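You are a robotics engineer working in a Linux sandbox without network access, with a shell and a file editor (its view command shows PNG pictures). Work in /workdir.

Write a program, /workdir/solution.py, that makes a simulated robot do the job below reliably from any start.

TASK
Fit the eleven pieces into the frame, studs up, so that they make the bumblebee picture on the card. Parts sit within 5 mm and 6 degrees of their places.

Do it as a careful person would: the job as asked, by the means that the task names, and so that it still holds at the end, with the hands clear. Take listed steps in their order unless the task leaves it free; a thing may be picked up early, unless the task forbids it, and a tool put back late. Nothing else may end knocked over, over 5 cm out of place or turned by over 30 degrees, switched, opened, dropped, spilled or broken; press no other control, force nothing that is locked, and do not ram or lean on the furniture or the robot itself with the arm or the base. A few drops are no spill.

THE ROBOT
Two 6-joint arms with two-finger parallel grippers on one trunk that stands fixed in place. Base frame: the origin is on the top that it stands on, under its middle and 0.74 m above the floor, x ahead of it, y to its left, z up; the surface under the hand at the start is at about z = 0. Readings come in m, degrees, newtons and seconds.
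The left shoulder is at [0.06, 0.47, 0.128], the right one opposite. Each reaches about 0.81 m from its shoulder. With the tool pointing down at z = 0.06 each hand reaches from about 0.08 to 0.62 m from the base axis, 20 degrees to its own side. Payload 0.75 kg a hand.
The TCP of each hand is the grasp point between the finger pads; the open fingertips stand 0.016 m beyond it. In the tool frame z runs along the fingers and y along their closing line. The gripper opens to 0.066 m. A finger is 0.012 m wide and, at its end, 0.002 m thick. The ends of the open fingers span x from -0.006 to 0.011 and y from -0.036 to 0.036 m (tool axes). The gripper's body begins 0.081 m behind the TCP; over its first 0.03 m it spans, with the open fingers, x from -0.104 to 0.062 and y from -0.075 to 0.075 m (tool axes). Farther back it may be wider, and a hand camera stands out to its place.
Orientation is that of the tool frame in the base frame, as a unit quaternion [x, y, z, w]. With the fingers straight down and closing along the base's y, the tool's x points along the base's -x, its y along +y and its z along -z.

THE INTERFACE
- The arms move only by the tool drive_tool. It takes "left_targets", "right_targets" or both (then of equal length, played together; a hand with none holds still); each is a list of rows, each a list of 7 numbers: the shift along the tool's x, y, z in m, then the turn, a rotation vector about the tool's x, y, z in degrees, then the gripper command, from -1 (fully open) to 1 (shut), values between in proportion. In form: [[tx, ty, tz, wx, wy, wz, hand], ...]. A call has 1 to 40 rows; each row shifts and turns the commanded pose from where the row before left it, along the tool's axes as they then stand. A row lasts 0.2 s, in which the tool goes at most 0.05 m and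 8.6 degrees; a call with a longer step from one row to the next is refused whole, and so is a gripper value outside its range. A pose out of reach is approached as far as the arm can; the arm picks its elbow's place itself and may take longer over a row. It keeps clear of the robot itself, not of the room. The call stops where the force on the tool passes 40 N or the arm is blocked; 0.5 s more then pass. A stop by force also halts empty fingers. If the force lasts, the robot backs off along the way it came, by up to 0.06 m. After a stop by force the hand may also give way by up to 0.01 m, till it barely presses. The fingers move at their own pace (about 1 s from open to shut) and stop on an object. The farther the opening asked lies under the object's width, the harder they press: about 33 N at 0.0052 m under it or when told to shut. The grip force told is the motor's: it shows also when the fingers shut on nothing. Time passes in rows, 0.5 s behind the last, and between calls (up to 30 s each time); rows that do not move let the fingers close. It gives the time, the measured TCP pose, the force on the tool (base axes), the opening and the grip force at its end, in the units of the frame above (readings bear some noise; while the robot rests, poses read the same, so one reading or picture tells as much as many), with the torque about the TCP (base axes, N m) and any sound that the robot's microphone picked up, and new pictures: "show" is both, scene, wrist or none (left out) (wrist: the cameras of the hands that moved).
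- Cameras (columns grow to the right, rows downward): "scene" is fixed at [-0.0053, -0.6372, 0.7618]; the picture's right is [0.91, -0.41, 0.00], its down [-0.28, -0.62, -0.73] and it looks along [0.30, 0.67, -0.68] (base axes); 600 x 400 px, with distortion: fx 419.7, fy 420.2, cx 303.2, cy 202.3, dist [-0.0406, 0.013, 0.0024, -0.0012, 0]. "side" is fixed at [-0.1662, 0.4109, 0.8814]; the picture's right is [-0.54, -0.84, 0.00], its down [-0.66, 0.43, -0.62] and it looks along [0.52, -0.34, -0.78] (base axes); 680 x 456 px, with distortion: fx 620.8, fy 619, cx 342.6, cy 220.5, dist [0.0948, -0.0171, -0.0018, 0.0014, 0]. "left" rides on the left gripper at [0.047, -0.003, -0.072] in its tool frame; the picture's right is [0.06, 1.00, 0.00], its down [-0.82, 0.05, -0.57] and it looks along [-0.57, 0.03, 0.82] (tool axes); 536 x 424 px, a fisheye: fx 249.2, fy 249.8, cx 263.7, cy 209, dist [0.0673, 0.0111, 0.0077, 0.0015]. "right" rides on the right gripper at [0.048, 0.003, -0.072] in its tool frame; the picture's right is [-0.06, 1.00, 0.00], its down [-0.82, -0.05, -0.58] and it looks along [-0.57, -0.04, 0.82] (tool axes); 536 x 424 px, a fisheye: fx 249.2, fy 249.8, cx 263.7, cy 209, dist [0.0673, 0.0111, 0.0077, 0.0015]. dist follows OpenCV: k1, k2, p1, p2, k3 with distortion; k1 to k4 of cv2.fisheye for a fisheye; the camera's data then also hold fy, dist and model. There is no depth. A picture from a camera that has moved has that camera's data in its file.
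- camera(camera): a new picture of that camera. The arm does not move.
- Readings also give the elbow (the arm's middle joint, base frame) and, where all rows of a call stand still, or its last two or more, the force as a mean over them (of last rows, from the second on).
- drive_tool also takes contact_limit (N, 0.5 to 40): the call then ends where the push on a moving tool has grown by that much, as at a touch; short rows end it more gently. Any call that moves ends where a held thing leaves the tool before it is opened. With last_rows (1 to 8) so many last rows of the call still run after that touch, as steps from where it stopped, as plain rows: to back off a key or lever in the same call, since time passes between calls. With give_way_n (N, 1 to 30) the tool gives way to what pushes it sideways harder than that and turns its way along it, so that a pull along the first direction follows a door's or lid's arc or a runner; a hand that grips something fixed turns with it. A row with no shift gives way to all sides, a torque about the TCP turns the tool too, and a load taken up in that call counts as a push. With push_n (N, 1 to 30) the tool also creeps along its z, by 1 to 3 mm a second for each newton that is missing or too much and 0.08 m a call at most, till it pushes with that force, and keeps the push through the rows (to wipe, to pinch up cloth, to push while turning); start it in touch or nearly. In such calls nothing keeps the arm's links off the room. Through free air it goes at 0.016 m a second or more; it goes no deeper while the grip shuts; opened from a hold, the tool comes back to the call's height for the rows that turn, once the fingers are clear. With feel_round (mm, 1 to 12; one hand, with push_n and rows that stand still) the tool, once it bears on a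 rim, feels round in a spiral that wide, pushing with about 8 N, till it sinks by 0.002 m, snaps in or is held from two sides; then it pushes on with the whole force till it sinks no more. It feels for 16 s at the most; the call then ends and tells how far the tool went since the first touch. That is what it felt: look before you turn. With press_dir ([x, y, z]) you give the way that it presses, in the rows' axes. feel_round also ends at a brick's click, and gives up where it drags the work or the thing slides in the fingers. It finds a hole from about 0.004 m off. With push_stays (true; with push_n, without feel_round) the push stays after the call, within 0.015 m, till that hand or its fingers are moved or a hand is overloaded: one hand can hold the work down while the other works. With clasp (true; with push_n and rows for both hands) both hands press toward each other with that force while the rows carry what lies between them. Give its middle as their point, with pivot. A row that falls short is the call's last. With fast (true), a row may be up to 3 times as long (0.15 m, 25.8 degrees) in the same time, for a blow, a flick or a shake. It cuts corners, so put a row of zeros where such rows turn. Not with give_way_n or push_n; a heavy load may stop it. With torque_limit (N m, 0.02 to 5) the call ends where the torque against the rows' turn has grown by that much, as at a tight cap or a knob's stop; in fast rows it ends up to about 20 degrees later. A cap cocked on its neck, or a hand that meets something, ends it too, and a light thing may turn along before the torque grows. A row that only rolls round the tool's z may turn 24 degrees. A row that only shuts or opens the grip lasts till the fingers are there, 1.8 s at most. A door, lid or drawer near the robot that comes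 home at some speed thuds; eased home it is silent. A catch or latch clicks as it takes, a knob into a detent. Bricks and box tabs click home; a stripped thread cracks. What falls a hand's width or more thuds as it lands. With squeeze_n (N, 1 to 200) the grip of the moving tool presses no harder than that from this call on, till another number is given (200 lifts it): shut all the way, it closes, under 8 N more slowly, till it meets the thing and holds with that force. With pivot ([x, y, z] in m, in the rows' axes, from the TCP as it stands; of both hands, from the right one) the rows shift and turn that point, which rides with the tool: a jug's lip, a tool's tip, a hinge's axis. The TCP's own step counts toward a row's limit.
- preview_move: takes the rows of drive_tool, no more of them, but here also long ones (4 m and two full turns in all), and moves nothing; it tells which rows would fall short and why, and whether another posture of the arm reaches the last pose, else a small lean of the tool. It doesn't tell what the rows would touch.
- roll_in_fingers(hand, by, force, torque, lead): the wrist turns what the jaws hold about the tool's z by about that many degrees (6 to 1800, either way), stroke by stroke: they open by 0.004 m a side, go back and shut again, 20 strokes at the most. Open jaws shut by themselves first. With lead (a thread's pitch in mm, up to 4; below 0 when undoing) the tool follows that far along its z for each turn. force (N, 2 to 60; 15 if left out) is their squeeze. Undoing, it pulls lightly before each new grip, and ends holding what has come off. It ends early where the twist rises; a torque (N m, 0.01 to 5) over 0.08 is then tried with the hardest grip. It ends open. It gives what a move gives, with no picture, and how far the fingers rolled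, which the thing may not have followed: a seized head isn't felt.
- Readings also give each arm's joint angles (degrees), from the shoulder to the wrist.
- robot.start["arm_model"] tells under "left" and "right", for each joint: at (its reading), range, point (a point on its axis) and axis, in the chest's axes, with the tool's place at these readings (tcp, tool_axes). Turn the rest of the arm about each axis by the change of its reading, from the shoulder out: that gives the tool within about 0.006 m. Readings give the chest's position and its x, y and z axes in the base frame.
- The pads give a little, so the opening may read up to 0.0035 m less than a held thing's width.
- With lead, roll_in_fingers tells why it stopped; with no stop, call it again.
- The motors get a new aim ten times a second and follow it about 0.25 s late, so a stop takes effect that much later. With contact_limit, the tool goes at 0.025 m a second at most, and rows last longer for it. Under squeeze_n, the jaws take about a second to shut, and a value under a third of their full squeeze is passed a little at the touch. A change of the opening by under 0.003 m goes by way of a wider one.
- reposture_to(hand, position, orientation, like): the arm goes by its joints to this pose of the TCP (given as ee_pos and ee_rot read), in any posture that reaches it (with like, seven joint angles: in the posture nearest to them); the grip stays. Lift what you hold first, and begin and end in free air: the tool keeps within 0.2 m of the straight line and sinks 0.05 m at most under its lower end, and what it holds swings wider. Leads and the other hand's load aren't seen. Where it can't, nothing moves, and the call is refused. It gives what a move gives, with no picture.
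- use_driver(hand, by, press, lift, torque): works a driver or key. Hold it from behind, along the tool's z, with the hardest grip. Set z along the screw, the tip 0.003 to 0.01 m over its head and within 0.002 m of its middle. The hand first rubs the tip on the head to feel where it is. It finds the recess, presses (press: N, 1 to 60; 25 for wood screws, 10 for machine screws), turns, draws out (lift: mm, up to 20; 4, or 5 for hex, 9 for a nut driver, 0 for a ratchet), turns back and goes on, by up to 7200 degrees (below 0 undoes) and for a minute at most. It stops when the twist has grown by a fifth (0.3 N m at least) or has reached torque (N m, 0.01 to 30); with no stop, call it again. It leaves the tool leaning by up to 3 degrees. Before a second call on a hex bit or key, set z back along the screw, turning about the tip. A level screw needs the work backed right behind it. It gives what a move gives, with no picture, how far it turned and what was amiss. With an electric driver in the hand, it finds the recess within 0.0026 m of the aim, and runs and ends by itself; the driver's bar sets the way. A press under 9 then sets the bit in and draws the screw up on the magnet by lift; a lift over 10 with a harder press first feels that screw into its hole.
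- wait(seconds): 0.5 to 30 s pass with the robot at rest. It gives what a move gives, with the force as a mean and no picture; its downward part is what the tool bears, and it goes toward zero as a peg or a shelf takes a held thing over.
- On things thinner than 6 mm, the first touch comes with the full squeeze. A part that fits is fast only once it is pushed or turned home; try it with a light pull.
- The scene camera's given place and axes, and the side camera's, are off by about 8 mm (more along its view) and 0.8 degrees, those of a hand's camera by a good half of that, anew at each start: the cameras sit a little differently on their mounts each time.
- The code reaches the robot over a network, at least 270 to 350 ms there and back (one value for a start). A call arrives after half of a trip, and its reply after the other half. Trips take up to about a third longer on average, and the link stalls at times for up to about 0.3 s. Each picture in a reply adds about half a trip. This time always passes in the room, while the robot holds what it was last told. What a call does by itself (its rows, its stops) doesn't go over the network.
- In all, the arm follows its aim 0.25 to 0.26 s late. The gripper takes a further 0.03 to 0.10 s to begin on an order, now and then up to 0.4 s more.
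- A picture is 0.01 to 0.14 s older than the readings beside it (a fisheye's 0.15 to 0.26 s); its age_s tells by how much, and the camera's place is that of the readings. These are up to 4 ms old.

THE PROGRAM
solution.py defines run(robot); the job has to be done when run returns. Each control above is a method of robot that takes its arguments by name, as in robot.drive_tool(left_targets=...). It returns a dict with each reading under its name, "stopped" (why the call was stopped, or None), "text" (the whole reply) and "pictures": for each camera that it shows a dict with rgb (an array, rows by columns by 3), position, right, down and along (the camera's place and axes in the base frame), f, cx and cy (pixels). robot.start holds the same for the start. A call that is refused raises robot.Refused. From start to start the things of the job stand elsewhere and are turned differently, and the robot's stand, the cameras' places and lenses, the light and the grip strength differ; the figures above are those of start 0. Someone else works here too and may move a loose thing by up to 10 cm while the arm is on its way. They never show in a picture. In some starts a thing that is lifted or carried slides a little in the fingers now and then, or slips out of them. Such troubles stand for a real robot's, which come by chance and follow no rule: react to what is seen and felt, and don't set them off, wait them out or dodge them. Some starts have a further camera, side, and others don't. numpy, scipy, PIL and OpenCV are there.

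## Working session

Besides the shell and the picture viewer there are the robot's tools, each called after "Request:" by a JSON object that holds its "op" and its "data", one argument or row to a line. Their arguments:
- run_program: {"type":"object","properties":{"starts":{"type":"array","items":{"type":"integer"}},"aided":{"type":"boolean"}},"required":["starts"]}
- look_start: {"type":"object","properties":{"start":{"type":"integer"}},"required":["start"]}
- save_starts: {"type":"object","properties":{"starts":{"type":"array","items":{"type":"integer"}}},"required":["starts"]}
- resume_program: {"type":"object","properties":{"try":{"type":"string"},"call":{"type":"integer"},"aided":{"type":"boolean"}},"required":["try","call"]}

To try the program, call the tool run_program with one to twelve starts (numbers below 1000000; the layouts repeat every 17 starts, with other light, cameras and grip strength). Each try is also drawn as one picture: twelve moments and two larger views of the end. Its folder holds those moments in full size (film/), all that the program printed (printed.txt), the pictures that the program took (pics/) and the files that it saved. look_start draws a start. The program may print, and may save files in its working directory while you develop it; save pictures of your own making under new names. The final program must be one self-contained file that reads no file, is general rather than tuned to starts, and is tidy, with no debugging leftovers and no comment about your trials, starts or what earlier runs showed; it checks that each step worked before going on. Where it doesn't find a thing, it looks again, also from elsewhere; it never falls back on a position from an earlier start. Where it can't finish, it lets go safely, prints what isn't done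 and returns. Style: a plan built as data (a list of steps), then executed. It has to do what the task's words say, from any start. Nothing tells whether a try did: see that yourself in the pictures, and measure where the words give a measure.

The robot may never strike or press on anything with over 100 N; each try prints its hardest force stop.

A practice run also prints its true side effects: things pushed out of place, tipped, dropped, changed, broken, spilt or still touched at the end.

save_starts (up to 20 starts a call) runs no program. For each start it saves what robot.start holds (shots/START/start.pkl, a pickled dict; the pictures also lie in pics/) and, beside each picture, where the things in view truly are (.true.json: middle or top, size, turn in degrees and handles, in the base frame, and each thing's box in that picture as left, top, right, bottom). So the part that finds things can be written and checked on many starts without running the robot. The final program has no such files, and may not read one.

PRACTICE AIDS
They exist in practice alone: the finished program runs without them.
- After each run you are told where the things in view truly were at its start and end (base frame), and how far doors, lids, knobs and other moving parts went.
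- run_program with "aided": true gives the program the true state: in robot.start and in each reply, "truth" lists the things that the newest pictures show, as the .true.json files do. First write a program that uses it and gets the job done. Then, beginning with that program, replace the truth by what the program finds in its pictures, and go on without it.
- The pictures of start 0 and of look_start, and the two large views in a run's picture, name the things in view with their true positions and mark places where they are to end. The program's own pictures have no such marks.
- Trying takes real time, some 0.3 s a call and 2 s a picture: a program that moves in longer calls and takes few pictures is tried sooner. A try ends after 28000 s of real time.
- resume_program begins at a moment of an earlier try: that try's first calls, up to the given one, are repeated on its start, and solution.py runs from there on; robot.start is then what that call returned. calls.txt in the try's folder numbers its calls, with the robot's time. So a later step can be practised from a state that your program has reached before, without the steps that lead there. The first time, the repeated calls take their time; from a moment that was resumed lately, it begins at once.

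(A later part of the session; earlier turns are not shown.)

```bash
cd /workdir && cat src/40_search.py src/50_arm.py
```

```text
# ---------------------------------------------------------------- searching a picture

GRID = 3.0
STRAYING = 250.0        # how far a piece may get from where it fell
AREA = np.stack(np.mgrid[-180:870:GRID, -690:690:GRID], -1)


def spots_within(low, high, stride):
    cells = AREA[::stride, ::stride]
    return cells[(cells >= low).all(-1) & (cells <= high).all(-1)]


class Overhead:
    """Pictures laid out on level planes, where shapes are tried at every spot and turn."""

    def __init__(self, pictures):
        self.pictures, self.pixels = pictures, {}

    def layer(self, z, material):
        """1 where the plane shows this material, -1 where it shows another, 0 where it is out of view."""
        if material == BESIDE:
            return np.maximum(self.layer(z, GROUND), self.layer(z - BODY, GROUND))
        if z not in self.pixels:
            self.pixels[z] = [picture.project(apply(inverse(picture.eye), np.insert(AREA, 2, z, -1))).astype(np.float32)
                              for picture in self.pictures]
        suits, seen = np.moveaxis(sum(lookup(np.dstack([picture.shares[..., material], picture.clear]), pixels)
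                                      for picture, pixels in zip(self.pictures, self.pixels[z])), -1, 0)
        return (2 * suits - seen) / np.maximum(seen, 1)

    def colourful_spots(self, z):
        colour = sum(np.maximum(self.layer(z, material), 0) for material in (BLUE, GREEN, RED, YELLOW))
        return AREA[cv2.blur(colour, (17, 17)) > 0.12]

    def search(self, shape, spots, yaws, foot, count=1):
        """The best distinct poses with their scores, which reach 1 for a perfect match."""
        stride = np.array([AREA.shape[1], 1])
        index = np.rint((spots - AREA[0, 0]) / GRID).astype(int) @ stride
        offsets = np.rint(apply(about(Z, yaws), shape.marks[:, :3])[..., :2] / GRID).astype(int) @ stride
        layers = {(z, material): self.layer(foot + z, int(material)).ravel()
                  for z, material in np.unique(shape.marks[:, 2:4], axis=0)}
        scores = np.zeros((len(yaws), len(spots)), np.float32)
        for (_, _, z, material, weight), offset in zip(shape.marks, offsets.T):
            scores += np.float32(weight) * layers[z, material].take(index + offset[:, None], mode="clip")
        found = []
        for _ in range(count if len(spots) else 0):
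            turn, spot = np.unravel_index(scores.argmax(), scores.shape)
            found.append((scores[turn, spot] / shape.marks[:, 4].sum(), flat(*spots[spot], foot, yaws[turn])))
            scores[np.ix_(np.abs(wrap(yaws - yaws[turn])) < 25 * DEG, norm(spots - spots[spot]) < 14)] = -np.inf
        return found




class Tumbling:
    """Tries a piece in every attitude on the colours that are left in a picture without its known bodies."""

    def __init__(self, picture, shape, scenery):
        self.picture, self.shape, self.colours = picture, shape, shape.paint(shape.skin)
        self.random = np.random.default_rng(0)
        sky = pose((300, 0, 1e5))
        rays = np.insert(AREA, 2, 0, -1).reshape(-1, 3) - sky[:3, 3]
        depth = cast(scenery, [inverse(sky) @ body.world() for body in scenery], rays / norm(rays)[:, None])[0]
        heights = np.maximum(norm(rays) - depth, 0).reshape(AREA.shape[:2])
        self.lowest = cv2.erode(heights, np.ones((3, 3)))
        self.highest = cv2.dilate(np.maximum(heights, BOARD_TOP), np.ones((3, 3)))

    def resting(self, places):
        """1 for poses that rest on the table or the scenery, less for those that float or sink in."""
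        points = apply(places, self.shape.skin + self.shape.normals)
        cells = np.clip(np.rint((points[..., :2] - AREA[0, 0]) / GRID), 0, np.array(AREA.shape[:2]) - 1).astype(int)
        sunk, afloat = ((points[..., 2] - heights[cells[..., 0], cells[..., 1]]).min(1) for heights in (self.lowest, self.highest))
        return 1 / (1 + (np.minimum(sunk + 3, 0) / 6) ** 2 + (np.maximum(afloat - 2, 0) / 6) ** 2)

    def gain(self, places):
        """How much more of the picture each pose explains than it contradicts."""
        picture, local = self.picture, (inverse(self.picture.eye) @ places).astype(np.float32)
        points = apply(local, self.shape.skin.astype(np.float32))
        distance = norm(points)
        facing = -(points * (self.shape.normals.astype(np.float32) @ np.swapaxes(local[:, :3, :3], 1, 2))).sum(-1)
        columns, rows = np.moveaxis(picture.index(picture.project(points)), -1, 0)
        areas = np.maximum(facing, 0) / distance ** 3 * (distance < picture.depth[rows, columns] + PITCH)
        gains = (areas * picture.gains[rows, columns, self.colours]).sum(1)
        return np.minimum(gains, gains * self.resting(places))

    def guesses(self, near, count):
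        """Random poses that put a facet on a pixel of its colour, not far from where the piece was."""
        picture, eye = self.picture, self.picture.eye
        rays = picture.rays() @ eye[:3, :3].T
        reach = (eye[2, 3] - 25) / np.maximum(-rays[:, 2], 0.2)
        close = norm((eye[:3, 3] + rays * reach[:, None] - near)[:, :2]) < STRAYING
        colour = picture.gains[..., :WHITE].argmax(-1).ravel()
        left = cv2.erode(picture.gains[..., BLUE:WHITE].max(-1), np.ones((4, 4))).ravel() > 0.3
        pixels = np.flatnonzero(left & close & (rays[:, 2] < -0.2) & np.isin(colour, self.colours))
        if len(pixels) < 20:
            return None
        pixels = self.random.choice(pixels, count)
        facets = (self.random.random((count, len(self.colours))) * (colour[pixels, None] == self.colours)).argmax(1)
        turns = pose(turn=Rotation.random(count, self.random).as_rotvec())
        spots = np.einsum("nij,nj->ni", turns[:, :3, :3], self.shape.skin[facets])
        heights = spots[:, 2] - self.shape.foot(turns) + self.random.uniform(2, 28, count)
        return pose(eye[:3, 3] + rays[pixels] * ((heights - eye[2, 3]) / rays[pixels, 2])[:, None] - spots) @ turns

    def search(self, near):
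        """The best distinct poses, bred from random ones."""
        places, middle = self.guesses(near, 8000), pose(self.shape.middle)
        if places is None:
            return []
        for count, step in ((150, 6), (120, 4.5), (90, 3.3), (70, 2.4), (50, 1.8), (40, 1.3), (30, 1), (20, 0.7)):
            places = self.distinct(places, count, step)
            changes = self.random.normal(size=(len(places), 30, 6)) * step * np.repeat([1, 2.5 * DEG], 3)
            changes[:, 0] = 0
            broods = places[:, None] @ middle @ pose(changes[..., :3], changes[..., 3:]) @ inverse(middle)
            places = broods[np.arange(len(broods)), self.gain(broods.reshape(-1, 4, 4)).reshape(-1, 30).argmax(1)]
        return list(self.distinct(places, 8, 7))

    def distinct(self, places, count, step):
        places, kept = places[np.argsort(-self.gain(places))], []
        while len(places) and len(kept) < count:
            kept.append(places[0])
            places = places[norm(apply(places - places[0], self.shape.corners)).max(1) > 8 + step]
        return np.array(kept)
# ---------------------------------------------------------------- the arms

# Each joint: its axis, and where it sits in the link before it.
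JOINTS = [(Z, (0, 0, 0)), (Y, (0, 0, 0)), (Y, (59.55, 0, 300)), (Z, (0, 0, 300)), (Y, (0, 0, 0)), (Z, (0, 0, 0))]
UPPER_ARM, UPPER_BEND, FOREARM = np.hypot(59.55, 300), np.arctan2(59.55, 300), 300.0
TIP = pose((3, 0, 16.5))            # the middle of the fingertips, from the TCP; all hand poses mean this point
HAND = pose((0, 0, 199.7)) @ TIP    # the same from the wrist
DOWN = about(Y, np.pi)
WIDEST = 66.0
JOINT_RANGE = np.array([[-172, -100, 28, -170, 8, -172], [172, 69, 175, 170, 124, 172]]) * DEG
JOINT_SCATTER = np.array([0.1, 0.11, 0.14, 0.14, 0.17, 0.17]) * DEG     # of the place where a moved joint sticks


class Trouble(Exception):
    """A step did not work."""


class Chain:
    """The geometry of one arm."""

    def __init__(self, shoulder):
        self.shoulder = pose(shoulder)

    def frames(self, joints):
        frames = [self.shoulder]
        for (axis, shift), angle in zip(JOINTS, np.moveaxis(joints, -1, 0)):
            frames.append(frames[-1] @ pose(shift, np.multiply.outer(angle, axis)))
        return frames[1:] + [frames[-1] @ HAND]

    def forward(self, joints):
        return self.frames(joints)[-1]

    def slopes(self, joints, place=None):
        """How each joint shifts and turns a pose that rides with the hand, in that pose's axes."""
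        *links, tip = self.frames(joints)
        links = inverse(tip if place is None else place) @ np.array(links)
        axes = np.einsum("nij,nj->ni", links[:, :3, :3], [axis for axis, _ in JOINTS])
        return np.c_[np.cross(links[:, :3, 3], axes), axes].T

    def stretch(self, tips):
        return norm((tips @ inverse(HAND) - self.shoulder)[..., :3, 3])

    def solve(self, tips):
        wrist = inverse(self.shoulder) @ tips @ inverse(HAND)
        x, y, z = np.moveaxis(wrist[..., :3, 3], -1, 0)
        cosine = np.clip((x * x + y * y + z * z - UPPER_ARM ** 2 - FOREARM ** 2) / (2 * UPPER_ARM * FOREARM), -1, 1)
        bend, waist = np.arccos(cosine), np.arctan2(y, x)
        lean = np.arctan2(np.hypot(x, y), z) - np.arctan2(FOREARM * np.sin(bend), UPPER_ARM + FOREARM * cosine)
        rest = about(Y, -lean - bend) @ about(Z, -waist) @ wrist
        return np.stack([waist, lean - UPPER_BEND, bend + UPPER_BEND, np.arctan2(rest[..., 1, 2], rest[..., 0, 2]),
                         np.arccos(np.clip(rest[..., 2, 2], -1, 1)), np.arctan2(rest[..., 2, 1], -rest[..., 2, 0])], -1)

    def to_polar(self, tip):
        """Bearing, radius and height from the shoulder, then the hand's tilt (two angles) and its spin."""
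        x, y, z = (tip - self.shoulder)[:3, 3]
        local = about(Z, -np.arctan2(y, x)) @ tip
        axis = np.cross(-Z, local[:3, 2])
        tilt = axis * np.arccos(np.clip(-local[2, 2], -1, 1)) / (norm(axis) + 1e-12)
        return np.array([np.arctan2(y, x), np.hypot(x, y), z, *tilt[:2], heading(DOWN @ pose(turn=-tilt) @ local)])

    def from_polar(self, polar):
        bearing, radius, height, a, b, spin = np.moveaxis(polar, -1, 0)
        leaning = pose(np.stack([radius, 0 * radius, height], -1), np.stack([a, b, 0 * a], -1))
        return self.shoulder @ about(Z, bearing) @ leaning @ DOWN @ about(Z, spin)


class Friction:
    """Learns how far each joint rests from its command: the middle and the half width of its dead band."""

    def __init__(self):
        self.learnt = np.zeros((6, 2))
        self.covariance = np.tile(np.diag([0.14 * DEG, 0.05 * DEG]) ** 2, (6, 1, 1))

    def lag(self, joints, directions):
        lever = (UPPER_ARM * np.sin(joints[1] + UPPER_BEND) + FOREARM * np.sin(joints[1] + joints[2])) / 400
        usual = [[0.05, 1.06 * lever - 0.18, 0.55, 0, 0, 0], [0.21, 0.1 + 0.62 * lever, 0.42, 0.17, 0.17, 0.17]]
        middle, half = np.array(usual) * DEG + self.learnt.T
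        return middle - directions * half

    def forget(self, change):
        self.covariance[:, 0, 0] += min(1, norm(change)) * (0.07 * DEG) ** 2

    def learn(self, joints, directions, lags):
        surprise = np.clip(lags - self.lag(joints, directions), -0.6 * DEG, 0.6 * DEG)
        for j in np.flatnonzero(directions):
            effect = np.array([1, -directions[j]])
            shared = self.covariance[j] @ effect
            gain = shared / (effect @ shared + JOINT_SCATTER[j] ** 2)
            self.learnt[j] += gain * surprise[j]
            self.covariance[j] += np.eye(2) * (0.015 * DEG) ** 2 - np.outer(gain, shared)


class Arm(Chain):
    def __init__(self, robot, side):
        start = robot.start
        point = np.array(start["arm_model"][side]["point"][1]) @ np.array(start["chest axes"])
        super().__init__((point + start["chest position"]) * 1000)
        self.robot, self.side, self.friction = robot, side, Friction()
        self.signs = np.array([-1, 1, 1, -1, 1, -1] if side == "left" else [1] * 6)
        self.error = np.zeros(6)       # true joint angles less the read ones
        self.hand = Body(None)
        self.take_reading(start)
        lens = start["pictures"][side]
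        turn = Rotation.from_matrix(np.transpose([lens["right"], lens["down"], lens["along"]])).as_rotvec()
        self.camera = Body(None, inverse(self.tip()) @ pose(np.array(lens["position"]) * 1000, turn), parent=self.hand)
        slopes = self.slopes(self.read)[:3] / 7
        self.covariance, self.last_seen = np.linalg.inv(np.eye(6) / (3 * DEG) ** 2 + slopes.T @ slopes), self.read
        self.command, self.opening = self.read, WIDEST

    def take_reading(self, reply):
        rough = np.array(reply[f"{self.side}_joint angles"])[[0, 1, 3, 4, 5, 6]] * self.signs * DEG
        turn = Rotation.from_quat(reply[f"{self.side}_ee_rot"]).as_rotvec()
        miss = between(self.forward(rough), pose(np.array(reply[f"{self.side}_ee_pos"]) * 1000, turn) @ TIP)
        trust = np.repeat([1 / 0.1, 1 / (0.05 * DEG)], 3)
        slopes = np.vstack([self.slopes(rough) * trust[:, None], np.eye(6) / (0.04 * DEG)])
        self.read = rough + np.linalg.lstsq(slopes, np.r_[miss * trust, np.zeros(6)], rcond=None)[0]
        self.width = reply[f"{self.side}_grip_width"] * 1000
        self.hand.place = self.tip()

    def tip(self):
        return self.forward(self.read + self.error)

    def holds(self):
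        return self.opening == 0 and self.width > 10

    def call(self, control, **arguments):
        try:
            return control(**arguments)
        except self.robot.Refused as refusal:
            raise Trouble(f"a call for the {self.side} arm was refused: {refusal}") from refusal

    def photograph(self):
        return Picture(self.call(self.robot.camera, camera=self.side)["pictures"][self.side], self.read, self.width)

    def expect(self, joints):
        """Puts the hand where these readings place it, in more doubt the farther it went since it last saw."""
        slopes = self.slopes(joints + self.error)
        gone = np.clip(norm(joints - self.last_seen), 0.01, 1)
        self.hand.place = self.forward(joints + self.error)
        self.hand.doubt = slopes @ self.covariance @ slopes.T + gone * np.diag(doubt(2, 1.5, 0.5, 0.4) ** 2)

    def correct(self, joints):
        """Takes over where a picture has shown the hand to be."""
        self.error = wrap(self.solve(self.hand.place) - joints)
        back = np.linalg.inv(self.slopes(joints + self.error))
        self.covariance, self.last_seen = back @ self.hand.covariance @ back.T, joints

    def take_command(self):
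        """Gives the motors an aim of known place, since rows count from the aim and not from the reading."""
        self.command, command = self.read, self.read - self.friction.lag(self.read, 0)
        tcp = self.forward(command) @ inverse(TIP)
        self.take_reading(self.call(
            self.robot.reposture_to, hand=self.side, like=np.insert(command * self.signs / DEG, 2, 0).tolist(),
            position=(tcp[:3, 3] / 1000).tolist(), orientation=Rotation.from_matrix(tcp[:3, :3]).as_quat().tolist()))
        self.command = command

    def drive(self, commands):
        """Leads the motors' aim through these joint angles, one row each unless a step is too long for that."""
        path, held = [self.command], self.holds()
        for command in np.clip(commands, *JOINT_RANGE):
            step = np.abs(between(*self.forward(np.array([path[-1], command])) @ inverse(TIP)))
            count = int(max(norm(step[:3]) / 42, norm(step[3:]) / (7.5 * DEG))) + 1
            path += list(np.linspace(path[-1], command, count + 1)[1:])
        tcps = self.forward(np.array(path)) @ inverse(TIP)
        rows = between(tcps[:-1], tcps[1:]) * np.repeat([0.001, 1 / DEG], 3)
        rows = np.c_[rows, np.full(len(rows), 1 - 2 * self.opening / WIDEST)]
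        for part in np.array_split(np.arange(len(rows)), (len(rows) + 39) // 40):
            reply = self.call(self.robot.drive_tool, **{f"{self.side}_targets": rows[part].tolist()})
            self.take_reading(reply)
            self.command = path[part[-1] + 1]
            if reply["stopped"] or np.abs(self.read - self.command).max() > 6 * DEG:
                self.take_command()
                raise Trouble(f"the {self.side} arm did not get there: {reply['stopped']}")
            if held and not self.holds():
                raise Trouble(f"the {self.side} hand is empty")

    def grip(self, opening):
        self.opening = float(np.clip(opening, 0, WIDEST))
        self.drive([self.command])

    def follow(self, tips):
        """Travels through a row of poses, to within the dead bands."""
        before = self.read
        goals = self.solve(tips) - self.error
        self.drive([goal - self.friction.lag(goal, 0) for goal in goals])
        self.friction.forget(self.read - before)

    def shift_joints(self, change, pace=8.0):
        """Takes up the slack of the joints that are to move, then moves them together, slowing toward the end."""
        before, directions = self.read, np.sign(change)
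        length = norm(between(self.forward(before), self.forward(before + change))[:3])
        shares = 1 - np.linspace(1, 0, int(2 * length / pace) + 3) ** 1.6
        goals = before + np.r_[shares, 1][:, None] * change
        self.drive([goal - self.friction.lag(goal, directions) for goal in goals])
        self.friction.forget(change)
        return directions

    def reach(self, goal, tolerances, rider=np.eye(4), tries=4):
        """Brings the fingertips, or a pose that rides with them, to the goal. Tolerances: sideways, height,
        tilt and yaw. Only those joints move that are worth the scatter they bring."""
        joints = self.solve(goal @ inverse(rider))
        if np.any(np.clip(joints - self.error, *JOINT_RANGE) != joints - self.error):
            raise Trouble(f"the {self.side} arm cannot reach that far")
        slopes = self.slopes(joints, pose(goal[:3, 3])) / np.repeat(tolerances, [2, 1, 2, 1])[:, None]
        scatter = (norm(slopes.T) * JOINT_SCATTER) ** 2
        for _ in range(tries):
            miss = slopes @ (joints - self.error - self.read)
            if np.abs(miss).max() < 1:
                break
            options = []
            for chosen in map(np.flatnonzero, itertools.product((0, 1), repeat=6)):
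                change = np.zeros(6)
                change[chosen] = np.linalg.lstsq(slopes[:, chosen], miss, rcond=None)[0]
                options.append((norm(miss - slopes @ change) ** 2 + scatter[chosen].sum(), change))
            change = min(options, key=lambda option: option[0])[1]
            if not change.any():
                break
            directions = self.shift_joints(change)
            self.friction.learn(self.read, directions, self.read - self.command)
```

```bash
cd /workdir && cat src/60_scene.py
```

```text
# ---------------------------------------------------------------- what lies where

JUST_FOUND = doubt(12, 4, 0.3, 5)
LYING = doubt(1.5, 1, 0.3, 1)
STANDING_STILL = doubt(0.2, 0.05, 0.03, 0.08)
IN_FRAME = doubt(0.6, 0.3, 0.4, 0.7)
HELD = doubt(1.5, 1.5, 2, 2)
ANYHOW = doubt(6, 6, 6, 6)
WIDE, NARROW = (14, 8, 4, 2, 0, 0), (4, 2, 0, 0)    # how far edges are looked for in each round, in pixels
FEET = (4, 19, 32)      # heights at which a piece may lie: on the table or board, in the frame, on other pieces
SHOWING, PLAINLY = 0.62, 0.8    # shares of a model's edges that must be met, as a rule and where it is unsure
ASKEW = 8 * DEG         # a piece that leans more does not lie flat on one thing
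LEVEL = 3.5             # a piece is down when no part of its underside is higher than this above the frame's floor


def share_met(counts):
    """The share of a model's edges that were met, marked down where few should show."""
    return counts[1] / max(counts[0], 32)


class Scene:
    def __init__(self):
        self.pieces = {letter: Body(PieceShape(letter), name=f"{name} piece") for letter, name in NAMES.items()}
        self.frame = Body(FrameShape(), name="frame")
        self.card, self.board = Body(CardShape(), name="card"), Body(BoardShape(), name="board")
        self.bodies = [self.frame, *self.pieces.values()]
        self.unsure = set(self.bodies)      # these must be seen before their poses count
        self.glimpses = {}                  # where something was seen that may be a missing piece

    def known(self):
        return [body for body in self.bodies if body.place is not None]

    def held(self, arm):
        return [piece for piece in self.pieces.values() if piece.parent is arm.hand]

    def home(self, piece):
        return self.frame.place @ pose(piece.shape.home)

    def footprint(self, piece):
        """How far the piece's underside stands out over the rim, and how high it gets above the frame's floor."""
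        points = apply(inverse(self.frame.place) @ piece.world(), piece.shape.underside)
        return (np.abs(points[:, :2]) - INNER).max(), points[:, 2].max() - FLOOR

    def prepare(self, arm, picture):
        arm.expect(picture.read)
        picture.eye = arm.camera.world()
        for outline in finger_outline(picture.opening, FINGER_COVER, 4):
            picture.hide(apply(inverse(arm.camera.place), outline[:, :3]))
        picture.classify()

    def free(self, body, place, others):
        """Whether a piece at this pose leaves the room alone that other bodies fill."""
        if body is self.frame:
            return True
        inside = apply(place, np.insert(body.shape.studs, 2, BODY / 4, 1))
        return all(np.mean(other.shape.gap(apply(inverse(other.world()), inside)) < -1) < 0.15
                   for other in [*others, self.card] if other.place is not None)

    def candidates(self, overhead, body, feet):
        """The poses at which the colours in a picture suit a body best."""
        if body is self.frame:
            spots = spots_within((110, -260), (560, 260), 2)
            tries = overhead.search(body.shape, spots, np.arange(0, 180, 3) * DEG, BOARD_TOP, 2)
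            tries += [(score, place @ about(Z, np.pi)) for score, place in tries]
        else:
            tries = [entry for foot in feet for entry in overhead.search(
                body.shape, overhead.colourful_spots(foot + BODY), np.arange(0, 360, 7.5) * DEG, foot, 3)]
        return [place for score, place in tries if score > max(0.25, 0.7 * max(entry[0] for entry in tries))]

    def bear_out(self, picture, body, place, scenery):
        """Fits a body from a guessed pose. Gives the pose and how well its edges bear it out, from 0 to 1."""
        trial, camera = Body(body.shape, place, ANYHOW), Body(None, picture.eye)
        riders = [Body(other.shape, other.place, parent=trial) for other in self.bodies if other.parent is body]
        around = [other for other in scenery if norm((other.world() - place)[:3, 3]) < other.shape.radius + 70]
        bodies = [trial, *riders, *around]
        expected, met = fit(picture, camera, bodies, {trial: place}, (6, 4, 2, 0, 0))[:len(riders) + 1].sum(0)
        possible = self.free(body, trial.place, [other for other in scenery if other not in self.unsure])
        return trial.place, met / max(expected, 50) * (possible and not wrong_face(picture, camera, bodies, trial))

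    def find_level(self, overhead, body, feet, scenery=()):
        """Searches a whole picture for a body that lies about level. Gives (merit, share, pose), the best first."""
        picture = overhead.pictures[0]
        found = [self.bear_out(picture, body, place, scenery) for place in self.candidates(overhead, body, feet)]
        found = [(picture.agreement(body.shape.marks, place) * share ** 2, share, place) for place, share in found]
        return sorted((entry for entry in found if entry[0] > 0.3), key=lambda entry: -entry[0])

    def find(self, picture, body, scenery):
        """The best pose of a body in a picture, or None. A loose piece may have fallen into any attitude."""
        picture = picture.without([*scenery, self.card])
        held = body.parent not in (None, self.frame)
        found = [entry[1:] for entry in self.find_level(Overhead([picture]), body, [body.world()[2, 3]] if held else FEET, scenery)]
        if held or body is self.frame or found and found[0][0] > 0.9:
            return found[0][1] if found else None
        tumbling = Tumbling(picture, body.shape, [other for other in scenery if other not in self.unsure])
        guesses = tumbling.search(picture.eye[:3, 3] if body.place is None else body.world()[:3, 3])
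        for place, share in (self.bear_out(picture, body, guess, scenery) for guess in guesses):
            in_view = picture.sees(picture.project(apply(inverse(picture.eye) @ place, body.shape.skin))).mean()
            if share * in_view > 0.72:
                found.append((share, place))
        if guesses:
            self.glimpses[body] = apply(guesses[0], body.shape.middle)
        found = [(tumbling.gain(place[None])[0] * share ** 2, place) for share, place in found
                 if tumbling.resting(place[None]) > 0.5]
        return max((entry for entry in found if entry[0] > 0), key=lambda entry: entry[0], default=(0, None))[1]

    def match(self, arm, picture, bodies, reaches, starts=()):
        """Fits the hand and the bodies together, leaving out those that fail. Gives the ones that show, with their
        shares, and the ones that should but do not. The frame counts as showing when a piece in it does."""
        arm.expect(picture.read)
        failed, beliefs = [], {link: link.place for body in [arm.hand, *bodies] for link in body.chain()}
        while bodies:
            counts = fit(picture, arm.camera, bodies, beliefs, reaches, [s for s in starts if s[0] in bodies])
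            shares = {body: share_met(count) for body, count in zip(bodies, counts)}
            showing = {link: shares[body] for body in sorted(bodies, key=shares.get) for link in body.chain()
                       if shares[body] > SHOWING and not wrong_face(picture, arm.camera, bodies, body)}
            bad = [body for body, count in zip(bodies, counts) if count[0] >= 32 and body not in showing]
            if showing and not bad:
                arm.correct(picture.read)
                picture.eye = arm.camera.world()
                return {body: showing[body] for body in self.bodies if body in showing}, failed
            for body in beliefs:
                body.place = beliefs[body]
            failed += bad
            bodies = [body for body in bodies if bad and body not in bad]
        return {}, failed

    def observe(self, arm, wanted=()):
        """Takes a picture and brings the map up to date. What is wanted, or is not where it was, is searched
        for. Gives the bodies that show."""
        picture = arm.photograph()
        self.prepare(arm, picture)
        span = 110 + arm.hand.place[2, 3]
        near = [body for body in self.known() if norm((body.world() - arm.hand.place)[:2, 3]) < span + body.shape.radius]
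        seen, failed = self.match(arm, picture, near, WIDE)
        self.unsure -= {body for body, share in seen.items() if share > PLAINLY}
        self.unsure |= set(failed)
        starts = {}
        for body in self.bodies:
            if (body in self.unsure or body not in seen) and body in (*wanted, *failed) and body.parent not in starts:
                place = self.find(picture, body, [other for other in near if body not in other.chain()])
                if place is not None:
                    if body.place is None or body.parent is not arm.hand and turned(body.world(), place) > ASKEW:
                        self.enter(body, place)
                    starts[body] = inverse(body.parent.world()) @ place if body.parent else place
        if starts:
            seen = self.match(arm, picture, list(dict.fromkeys([*near, *starts])), NARROW, starts.items())[0]
        seen = [body for body in seen if body not in self.unsure or body in (*wanted, *starts)]
        for body in seen:
            self.unsure.discard(body)
            if body is self.frame:
                body.doubt = STANDING_STILL
            elif body.parent is not arm.hand:
                in_frame = self.frame.place is not None and max(self.footprint(body)) < LEVEL and slant(body.world()) < 1
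                body.attach(*((self.frame, IN_FRAME) if in_frame else (None, LYING if slant(body.world()) < ASKEW else HELD)))
        return seen

    def enter(self, body, place):
        """Puts a body on the map anew."""
        self.unsure.add(body)
        if body is self.frame:
            body.place, body.doubt = flat(*place[:2, 3], BOARD_TOP, heading(place)), JUST_FOUND * [1, 1, 0.02, 0.1, 0.1, 1]
        elif slant(place) < ASKEW:
            body.parent, body.place, body.doubt = None, flat(*place[:3, 3], heading(place)), JUST_FOUND
        else:
            body.parent, body.place, body.doubt = None, place, ANYHOW

    def sightings(self, shots):
        """What pictures from high up show, as far as they agree: (merit, body, arm, readings, pose from the hand)."""
        found = []
        for arm, picture in shots:
            self.prepare(arm, picture)
            overhead = Overhead([picture])
            found += [(merit, place, body, arm, picture) for body in self.bodies
                      for merit, _, place in self.find_level(overhead, body, FEET[:1])[:1]]
        found.sort(key=lambda entry: -entry[0])
        best = {body: place for _, place, body, *_ in found[::-1]}
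        for merit, place, body, arm, picture in found:
            if body is self.frame and abs(wrap(heading(place) - heading(best[body]))) > np.pi / 2:
                place = place @ about(Z, np.pi)
            if norm((place - best[body])[:2, 3]) < 90 and abs(wrap(heading(place) - heading(best[body]))) < 20 * DEG:
                yield merit, body, arm, picture.read, arm.camera.place @ inverse(picture.eye) @ place

    def survey(self, arms, shots):
        """Maps everything from pictures taken high up, and learns how both arms differ from their readings."""
        sightings = list(self.sightings(shots))
        if not sightings:
            raise Trouble("neither the frame nor a piece can be seen")
        merits, bodies, seers, reads, from_hand = map(np.array, zip(*sightings))
        same = (bodies[:, None] == bodies) * merits ** 4
        same /= same.sum(1, keepdims=True)

        def placed(errors):
            tips = [arm.forward(reads + error) for arm, error in zip(arms, errors.reshape(-1, 6))]
            places = np.where((seers == arms[0])[:, None, None], *tips) @ from_hand
            means = np.einsum("ab,bij->aij", same, places)
            feet = np.where(bodies == self.frame, BOARD_TOP, np.clip(means[:, 2, 3], 0, BOARD_TOP))
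            return pose(np.c_[means[:, :2, 3], feet]) @ about(Z, heading(means)), places

        def misfit(errors):
            misses = between(*placed(errors)) / doubt(3, 3, 2, 1) * merits[:, None]
            usual = [np.linalg.cholesky(np.linalg.inv(arm.covariance)).T @ error
                     for arm, error in zip(arms, errors.reshape(-1, 6))]
            return np.r_[misses.ravel(), np.ravel(usual)]

        errors = least_squares(misfit, np.zeros(6 * len(arms)), loss="soft_l1", x_scale=DEG).x
        for arm, error in zip(arms, errors.reshape(-1, 6)):
            arm.error, arm.covariance = error, arm.covariance / 30
        for arm, picture in shots:
            picture.eye = arm.forward(picture.read + arm.error) @ arm.camera.place
        overhead = Overhead([picture for _, picture in shots])
        for body, low, high, stride, spread in ((self.board, (130, -150), (480, 150), 2, 20),
                                                (self.card, (300, -200), (700, 200), 1, 30)):
            yaws = np.arange(-90 - spread, -90 + spread, 1.5) * DEG
            body.place = overhead.search(body.shape, spots_within(low, high, stride), yaws, 0)[0][1]
        for body, place in zip(bodies, placed(errors)[0]):
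            if body.place is None and self.free(body, place, self.known()):
                self.enter(body, place)
                self.unsure.discard(body)
```

```bash
cd /workdir && cat src/70_plan.py
```

```text
# ---------------------------------------------------------------- choosing grasps and ways

GRASP_DEPTH = 5.0
PICK_ROOM, TIGHT_ROOM = 9.0, 4.0        # how far each finger stands off the piece, as a rule and at the least
NEARLY_SHUT = 2.0                       # the opening for nudging
LOOKOUT = 60.0                          # fingertips above the grasp, for looking and travelling
TALLEST = 36.0                          # nothing that lies flat reaches higher
LONGEST = 578.0                         # from shoulder to wrist
JOINT_LOW, JOINT_HIGH = np.array([[-165, -90, 30, -110, 22, -166], [165, 66, 165, 110, 120, 166]]) * DEG
SETTING_DOWN = 5.0                      # the cost of a stop on the way, where the piece is gripped anew
STEEP = 30 * DEG                        # a piece that leans more is set right before it is taken home
FINGER_CORNERS = np.array([(x, y, -z) for z in (0, 4, 8, 16, 28) for x in (-5 - 0.36 * z, 0, 5 + 0.17 * z)
                           for y in (0.1 * z, 1.3 + 0.53 * z)])
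BODY_CORNERS = np.array([*itertools.product((-107, -25, 59), (-75, 0, 75), (-97, -128))], float)
GRIPPER_CORNERS = np.r_[BODY_CORNERS, [(0, -45, -30), (0, 45, -30), (-50, 0, -215), (50, 0, -215), (0, -50, -215), (0, 50, -215)]]


class Grip(NamedTuple):
    arm: Arm
    grasp: np.ndarray           # the hand's pose in the piece's axes
    width: float
    opening: float
    rest: np.ndarray | None     # where the piece is set down if it does not go straight home


def finger_points(tips, openings):
    right = FINGER_CORNERS + np.multiply.outer(openings, Y / 2)[..., None, :]
    return apply(tips, np.concatenate([right, right * [1, -1, 1]], -2))


def spans(shape):
    """Where the fingers can span a piece from side to side: the pose of an upright hand at half height, and the width."""
    for axis in (0, 1):
        lines = np.pad(np.moveaxis(shape.cells, axis, 1), ((0, 1), (1, 1))).astype(int)
        runs = [set(zip(np.flatnonzero(np.diff(line) > 0), np.flatnonzero(np.diff(line) < 0))) for line in lines]
        for k, (start, end) in ((k, run) for k, line in enumerate(runs) for run in line if run[1] - run[0] <= 2):
            for along, flip in itertools.product((k + 0.5, k + 1) if (start, end) in runs[k + 1] else (k + 0.5,), (0, np.pi)):
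                spot = np.array([(start + end) / 2, along])[::1 - 2 * axis] * CELL - shape.half
                yield flat(*spot, BODY / 2, flip + (1 - axis) * np.pi / 2) @ DOWN, (end - start) * CELL - 2 * INSET


def lever_cost(shape, grasp):
    """Grows with the piece's pull to turn between the fingertips."""
    return (norm(apply(inverse(grasp), np.r_[shape.studs.mean(0), BODY / 2])[::2]) / 16) ** 2


def top_grasps(shape):
    """The ways to pinch a piece at its top: the hand's pose in the piece's axes, the width, and how awkward it is."""
    for (span, width), tilt in itertools.product(spans(shape), range(-30, 31, 10)):
        for lean in (0, -12, 12) if width < CELL else (0,):
            cost = lever_cost(shape, span) + (tilt / 24) ** 2 + (min(tilt, 0) / 24) ** 2 + abs(lean) / 2
            yield raised(span, BODY / 2 - GRASP_DEPTH) @ about(X, lean * DEG) @ about(Y, tilt * DEG), width, cost


def all_grasps(shape):
    """The same for pinches from any direction, across the piece's width or across its thickness."""
    faces = [(flat(*(cell + 0.5) * CELL - shape.half, (BODY + STUD) / 2, 0) @ about(X, side * DEG), BODY + STUD)
             for cell in np.argwhere(shape.cells) for side in (-90, 90)]
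    for (span, width), angle, depth in itertools.product([*spans(shape), *faces], np.arange(0, 360, 15) * DEG, (7, 3.5)):
        thickness = CELL if width == BODY + STUD else BODY
        to_edge = 1 / max(abs(np.sin(angle)) / (CELL - 2 * INSET), abs(np.cos(angle)) / thickness) / 2
        grasp = span @ about(Y, angle) @ pose((depth - to_edge) * Z)
        if shape.gap(finger_points(grasp, width + 2 * TIGHT_ROOM)).min() > 1:
            between_fingers = -apply(inverse(grasp), shape.corners)[:, 2].min()
            yield grasp, width, lever_cost(shape, grasp) / 2 + (between_fingers / 20) ** 2 + 3 * (depth < GRASP_DEPTH)


def landings(shape, grasp, width):
    """The poses nearest to studs up in which a piece so held can touch the plane z = 0 with the hand clear of it,
    and their costs. Let go in one of them, it falls flat or at least on to its side."""
    axis = np.cross(Z, grasp[:3, 2]) + 1e-9
    slants = np.arange(0, 181, 5) * DEG
    turns = about(axis / norm(axis), slants)
    pivots = shape.corners[apply(turns, shape.corners)[..., 2].argmin(1)]
    places = pose(pivots * [1, 1, 0]) @ turns @ pose(-pivots)
    fingers = finger_points(places @ grasp, width + 3 * TIGHT_ROOM)[..., 2].min(1)
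    body = apply(places @ grasp, BODY_CORNERS)[..., 2].min(1)
    chosen = np.flatnonzero((fingers > 1) & (body + BOARD_TOP > TALLEST + 2))[:10:3]
    return places[chosen], slants[chosen] / (10 * DEG) + (slants[chosen] / (25 * DEG)) ** 2


def lifted(tip, height):
    """A hand's pose drawn up between its fingers, so that they brush nothing that lies between them."""
    up = Z - tip[:3, 1] * tip[2, 1]
    return pose(up * height / max(up[2], 0.4)) @ tip


def within_reach(arm, tips):
    """The same poses, drawn toward the shoulder as far as the arm's length demands."""
    wrist = (tips @ inverse(HAND) - arm.shoulder)[..., :3, 3]
    excess = 1 - np.sqrt(LONGEST ** 2 - wrist[..., 2:] ** 2) / norm(wrist[..., :2])[..., None]
    return pose(-wrist * [1, 1, 0] * np.maximum(excess, 0)) @ tips


class Planner:
    def __init__(self, scene, arms):
        self.scene, self.arms = scene, arms

    def clearance(self, tips):
        """How far the gripper keeps from the card, the mast and the arms' feet."""
        points = apply(tips, GRIPPER_CORNERS)
        gaps = [norm(points[..., :2]) - 55] + [norm((points - arm.shoulder[:3, 3])[..., :2]) - 90 for arm in self.arms]
        if self.scene.card.place is not None:
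            gaps.append(self.scene.card.shape.gap(apply(inverse(self.scene.card.place), points)))
        return np.min(gaps, (0, -1))

    def allowed(self, arm, tips):
        joints = arm.solve(tips) - arm.error
        return ((joints > JOINT_LOW) & (joints < JOINT_HIGH)).all(-1) & (apply(tips, BODY_CORNERS)[..., 2] > TALLEST).all(-1)

    def can_look(self, arm, tip):
        tip = within_reach(arm, tip)
        return self.allowed(arm, tip) and self.clearance(tip) > 15

    def headroom(self, arm, tips):
        """How far above travelling height the hand is at these poses, with all that it holds."""
        feet = [piece.shape.foot(tips @ piece.place) for piece in self.scene.held(arm)]
        return np.min([tips[..., 2, 3] - BODY + GRASP_DEPTH, *feet], 0) - BOARD_TOP - LOOKOUT

    def strain(self, arm, tips):
        """The cost of working at each of these poses; infinite where the arm cannot."""
        stretch = arm.stretch(raised(tips, 15))
        costs = np.where(stretch < LONGEST, np.maximum((stretch - 500) / 50, 0) ** 2, np.inf)
        near, above = tips[stretch < LONGEST], within_reach(arm, raised(tips[stretch < LONGEST], LOOKOUT))
        if len(near):
            room = np.minimum(self.clearance(near), self.clearance(above))
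            fine = self.allowed(arm, near) & self.allowed(arm, above) & (room > 0)
            costs[stretch < LONGEST] += np.where(fine, np.maximum((30 - room) / 8, 0) ** 2, np.inf)
        return costs

    def gap(self, points, piece):
        """How far points keep from the frame and all other pieces, studs included."""
        gaps = np.full(points.shape[:-1], 50.0)
        for body in self.scene.known():
            near = norm(points - apply(body.world(), body.shape.middle)) < body.shape.radius + 15
            if body is not piece and near.any():
                local = apply(inverse(body.world()), points[near]) - STUD * Z
                gaps[near] = np.minimum(gaps[near], body.shape.gap(local))
        return gaps

    def finger_gap(self, piece, tips, openings):
        return self.gap(finger_points(tips, openings), piece).min(-1)

    def release_height(self, piece, tips, widths):
        """How far above these poses the fingers must stay to open without meeting anything."""
        lifts = np.arange(0, 14.1, 0.5)
        heights = np.full(len(tips), lifts[-1])
        for lift in lifts[::-1]:
            gaps = [self.finger_gap(piece, raised(tips, lift), widths + room) for room in (0, 2 * TIGHT_ROOM)]
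            heights[np.minimum(*gaps) > 1.2] = lift
        return heights

    def room_to_lie(self, piece, places):
        return self.gap(apply(places, piece.shape.underside[::3]) + 14 * Z, piece).min(-1)

    def rests(self, piece):
        """Poses where the piece could be set down, level and clear of everything."""
        spots = spots_within((90, -250), (430, 250), 10)
        places = (pose(np.insert(spots, 2, 0, 1))[:, None] @ about(Z, np.arange(0, 360, 30) * DEG)).reshape(-1, 4, 4)
        outline = apply(places, piece.shape.underside[::3])
        beyond = (np.abs(apply(inverse(self.scene.board.place), outline)[..., :2]) - BOARD).max(-1)
        on_board = beyond.max(1) < -BOARD_RIM - 8
        clear = (self.room_to_lie(piece, places) > 14) & (norm(outline[..., :2]).min(1) > 75)
        return (pose(np.outer(on_board, BOARD_TOP * Z)) @ places)[clear & (on_board | (beyond.min(1) > 8))]

    def nearest_rest(self, arm, piece, grasp, width):
        """The cost of setting the piece down from this grasp, as nearly studs up as can be, and the pose for it."""
        places, slanting = landings(piece.shape, grasp, width)
        rests = self.rests(piece)[:, None] @ places
        costs = self.strain(arm, rests @ grasp) + slanting + norm((rests - piece.world())[..., :2, 3]) / 100
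        return (costs.min(), rests.reshape(-1, 4, 4)[costs.argmin()]) if costs.size else (np.inf, None)

    def picking(self, piece, grasps, widths, costs, shunned):
        """The cost of picking the piece up, for each arm and grasp, and the opening to come with."""
        tips, openings = piece.world() @ grasps, widths + 2 * np.array([[PICK_ROOM], [TIGHT_ROOM]])
        gaps = np.array([self.finger_gap(piece, tips, opening) for opening in openings])
        aground = finger_points(tips, openings[0])[..., 2].min(-1) < piece.shape.foot(piece.world()) + 2
        crowding = np.where((gaps > 0.5) & ~aground, np.maximum(3 - gaps, 0), np.inf) + [[0], [5]]
        costs = costs + crowding.min(0)
        for grasp in shunned:
            costs += 1.5 * (norm((grasps - grasp)[:, :3, 3]) < 4) * (grasps[:, :3, 0] @ grasp[:3, 0] > 0.7)
        return np.array([costs + self.strain(arm, tips) for arm in self.arms]), np.choose(crowding.argmin(0), openings)

    def choose_righting(self, piece, shunned):
        """The best grip for laying a fallen piece down studs up, or nearer to that; None if there is none."""
        grasps, widths, costs = map(np.array, zip(*all_grasps(piece.shape)))
        leaning = np.arcsin(np.abs((piece.world() @ grasps)[:, 2, 1]))
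        first, openings = self.picking(piece, grasps, widths, costs + (leaning / (20 * DEG)) ** 2, shunned)
        hopeful = sorted((first[arm, k] + landings(piece.shape, grasps[k], widths[k])[1].min(initial=np.inf), arm, k)
                         for arm, k in np.argwhere(np.isfinite(first)))
        best = np.inf, None
        for least, arm, k in hopeful[:12]:
            if least < best[0]:
                cost, rest = self.nearest_rest(self.arms[arm], piece, grasps[k], widths[k])
                if first[arm, k] + cost < best[0]:
                    best = first[arm, k] + cost, Grip(self.arms[arm], grasps[k], widths[k], openings[k], rest)
        return best[1]

    def choose_grip(self, piece, shunned):
        """The best grip, or None. It takes the piece home if it serves well at both ends, else to a rest on the way."""
        grasps, widths, costs = map(np.array, zip(*top_grasps(piece.shape)))
        first, openings = self.picking(piece, grasps, widths, costs, shunned)
        home = self.scene.home(piece)
        fitting = costs + self.release_height(piece, home @ grasps, widths) / 6 + 50 * (np.abs(grasps[:, 2, 1]) > 0.1)
        last = np.array([fitting + 2 * self.strain(arm, home @ grasps) for arm in self.arms])
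        totals, rests = (first + last - costs)[None], []
        if totals.min() > first.min() + last.min() + SETTING_DOWN:
            rests = self.rests(piece)
            stopping = np.stack([self.strain(arm, rests[:, None] @ grasps) for arm in self.arms], 1)
            onward = (stopping + last).min((1, 2)) + SETTING_DOWN
            totals = np.r_[totals, first + stopping + onward[:, None, None]]
        if not np.isfinite(totals.min()):
            return None
        stop, arm, k = np.unravel_index(totals.argmin(), totals.shape)
        return Grip(self.arms[arm], grasps[k], widths[k], openings[k], [None, *rests][stop])

    def choose_nudge(self, piece):
        """An arm, a pose beside the piece for its shut fingers, and the stroke that shoves the piece toward home."""
        place, home, options = piece.world(), self.scene.home(piece), []
        for (edge, inward), arm in itertools.product(piece.shape.sides(), self.arms):
            spot, bearing = apply(place, edge), np.arctan2(*(place[:2, :3] @ inward)[::-1])
            course, outward = about(Z, bearing)[:3, 0], (spot - arm.shoulder[:3, 3]) * [1, 1, 0]
            gain = min((apply(home, edge) - spot) @ course, 25)
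            if gain > 1:
                depths, tilts, flips = np.mgrid[3:14:2, 0:31:15, -90:91:180].reshape(3, -1)
                turns = about(np.cross(outward, Z) / norm(outward), tilts * DEG) @ about(Z, bearing + flips * DEG) @ DOWN
                starts, stroke = pose(spot - 14 * course - np.outer(depths, Z)) @ turns, (gain + 11.5) * course
                gaps = [self.finger_gap(piece, pose(share * stroke) @ starts, NEARLY_SHUT) for share in (0, 0.5, 1)]
                own = piece.shape.gap(apply(inverse(place), finger_points(starts, NEARLY_SHUT))).min(1)
                costs = self.strain(arm, starts) + tilts / 15 + np.abs(depths - 6) / 4 - gain
                costs[(np.min(gaps, 0) < 1.2) | (own < 1.5)] = np.inf
                options.append((costs.min(), arm, starts[costs.argmin()], stroke))
        cost, *nudge = min(options, key=lambda option: option[0], default=(np.inf,))
        if not np.isfinite(cost):
            raise Trouble(f"no hand can grip or nudge the {piece.name} where it lies")
        return nudge

    def route(self, arm, goal):
        """Poses from the hand's place to the goal, swinging about the shoulder and drawn in where that is safer."""
        ends = np.array([arm.to_polar(arm.tip()), arm.to_polar(goal)])
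        rolls = np.array([arm.read[5], arm.solve(goal)[5]])
        ends[:, 5] = rolls + wrap(ends[:, 5] - rolls)
        best = None
        for radius in (700, 520, 450, 380, 300):
            inner = np.minimum(ends, [np.inf, radius, np.inf, np.inf, np.inf, np.inf])
            corners, polar = [ends[0], *inner, ends[1]], [ends[0]]
            for a, b in zip(corners, corners[1:]):
                pace = [32 / max(a[1], b[1]), 32, 32, 6 * DEG, 6 * DEG, 7 * DEG]
                polar += list(np.linspace(a, b, int(np.ceil(np.abs((b - a) / pace).max())) + 1)[1:])
            tips = arm.from_polar(np.array(polar))
            tips = within_reach(arm, pose(np.outer(np.maximum(-15 - self.headroom(arm, tips), 0), Z)) @ tips)
            room = np.minimum(self.clearance(tips), 30) - 100 * ~self.allowed(arm, tips)
            shortfall = np.maximum(min(room[0], room[-1]) - 4 - room, 0).sum()
            if best is None or shortfall < best[0]:
                best = shortfall, tips
        return best[1][1:]

    def entry(self, piece, home):
        """The pose beside its home at which a piece sinks past its neighbours with most room."""
        shifts = np.insert(np.mgrid[-9:9.1:0.33, -9:9.1:0.33].reshape(2, -1).T, 2, 0, 1)
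        outline = np.r_[piece.shape.underside, piece.shape.corners * [1, 1, 0]] + (RIM + STUD - FLOOR + 4) * Z
        room = self.gap(apply(home, outline + shifts[:, None]), piece).min(1)
        best = (np.minimum(room, 3.5) - 0.05 * norm(shifts)).argmax()
        return home @ pose(shifts[best]), room[best]
```

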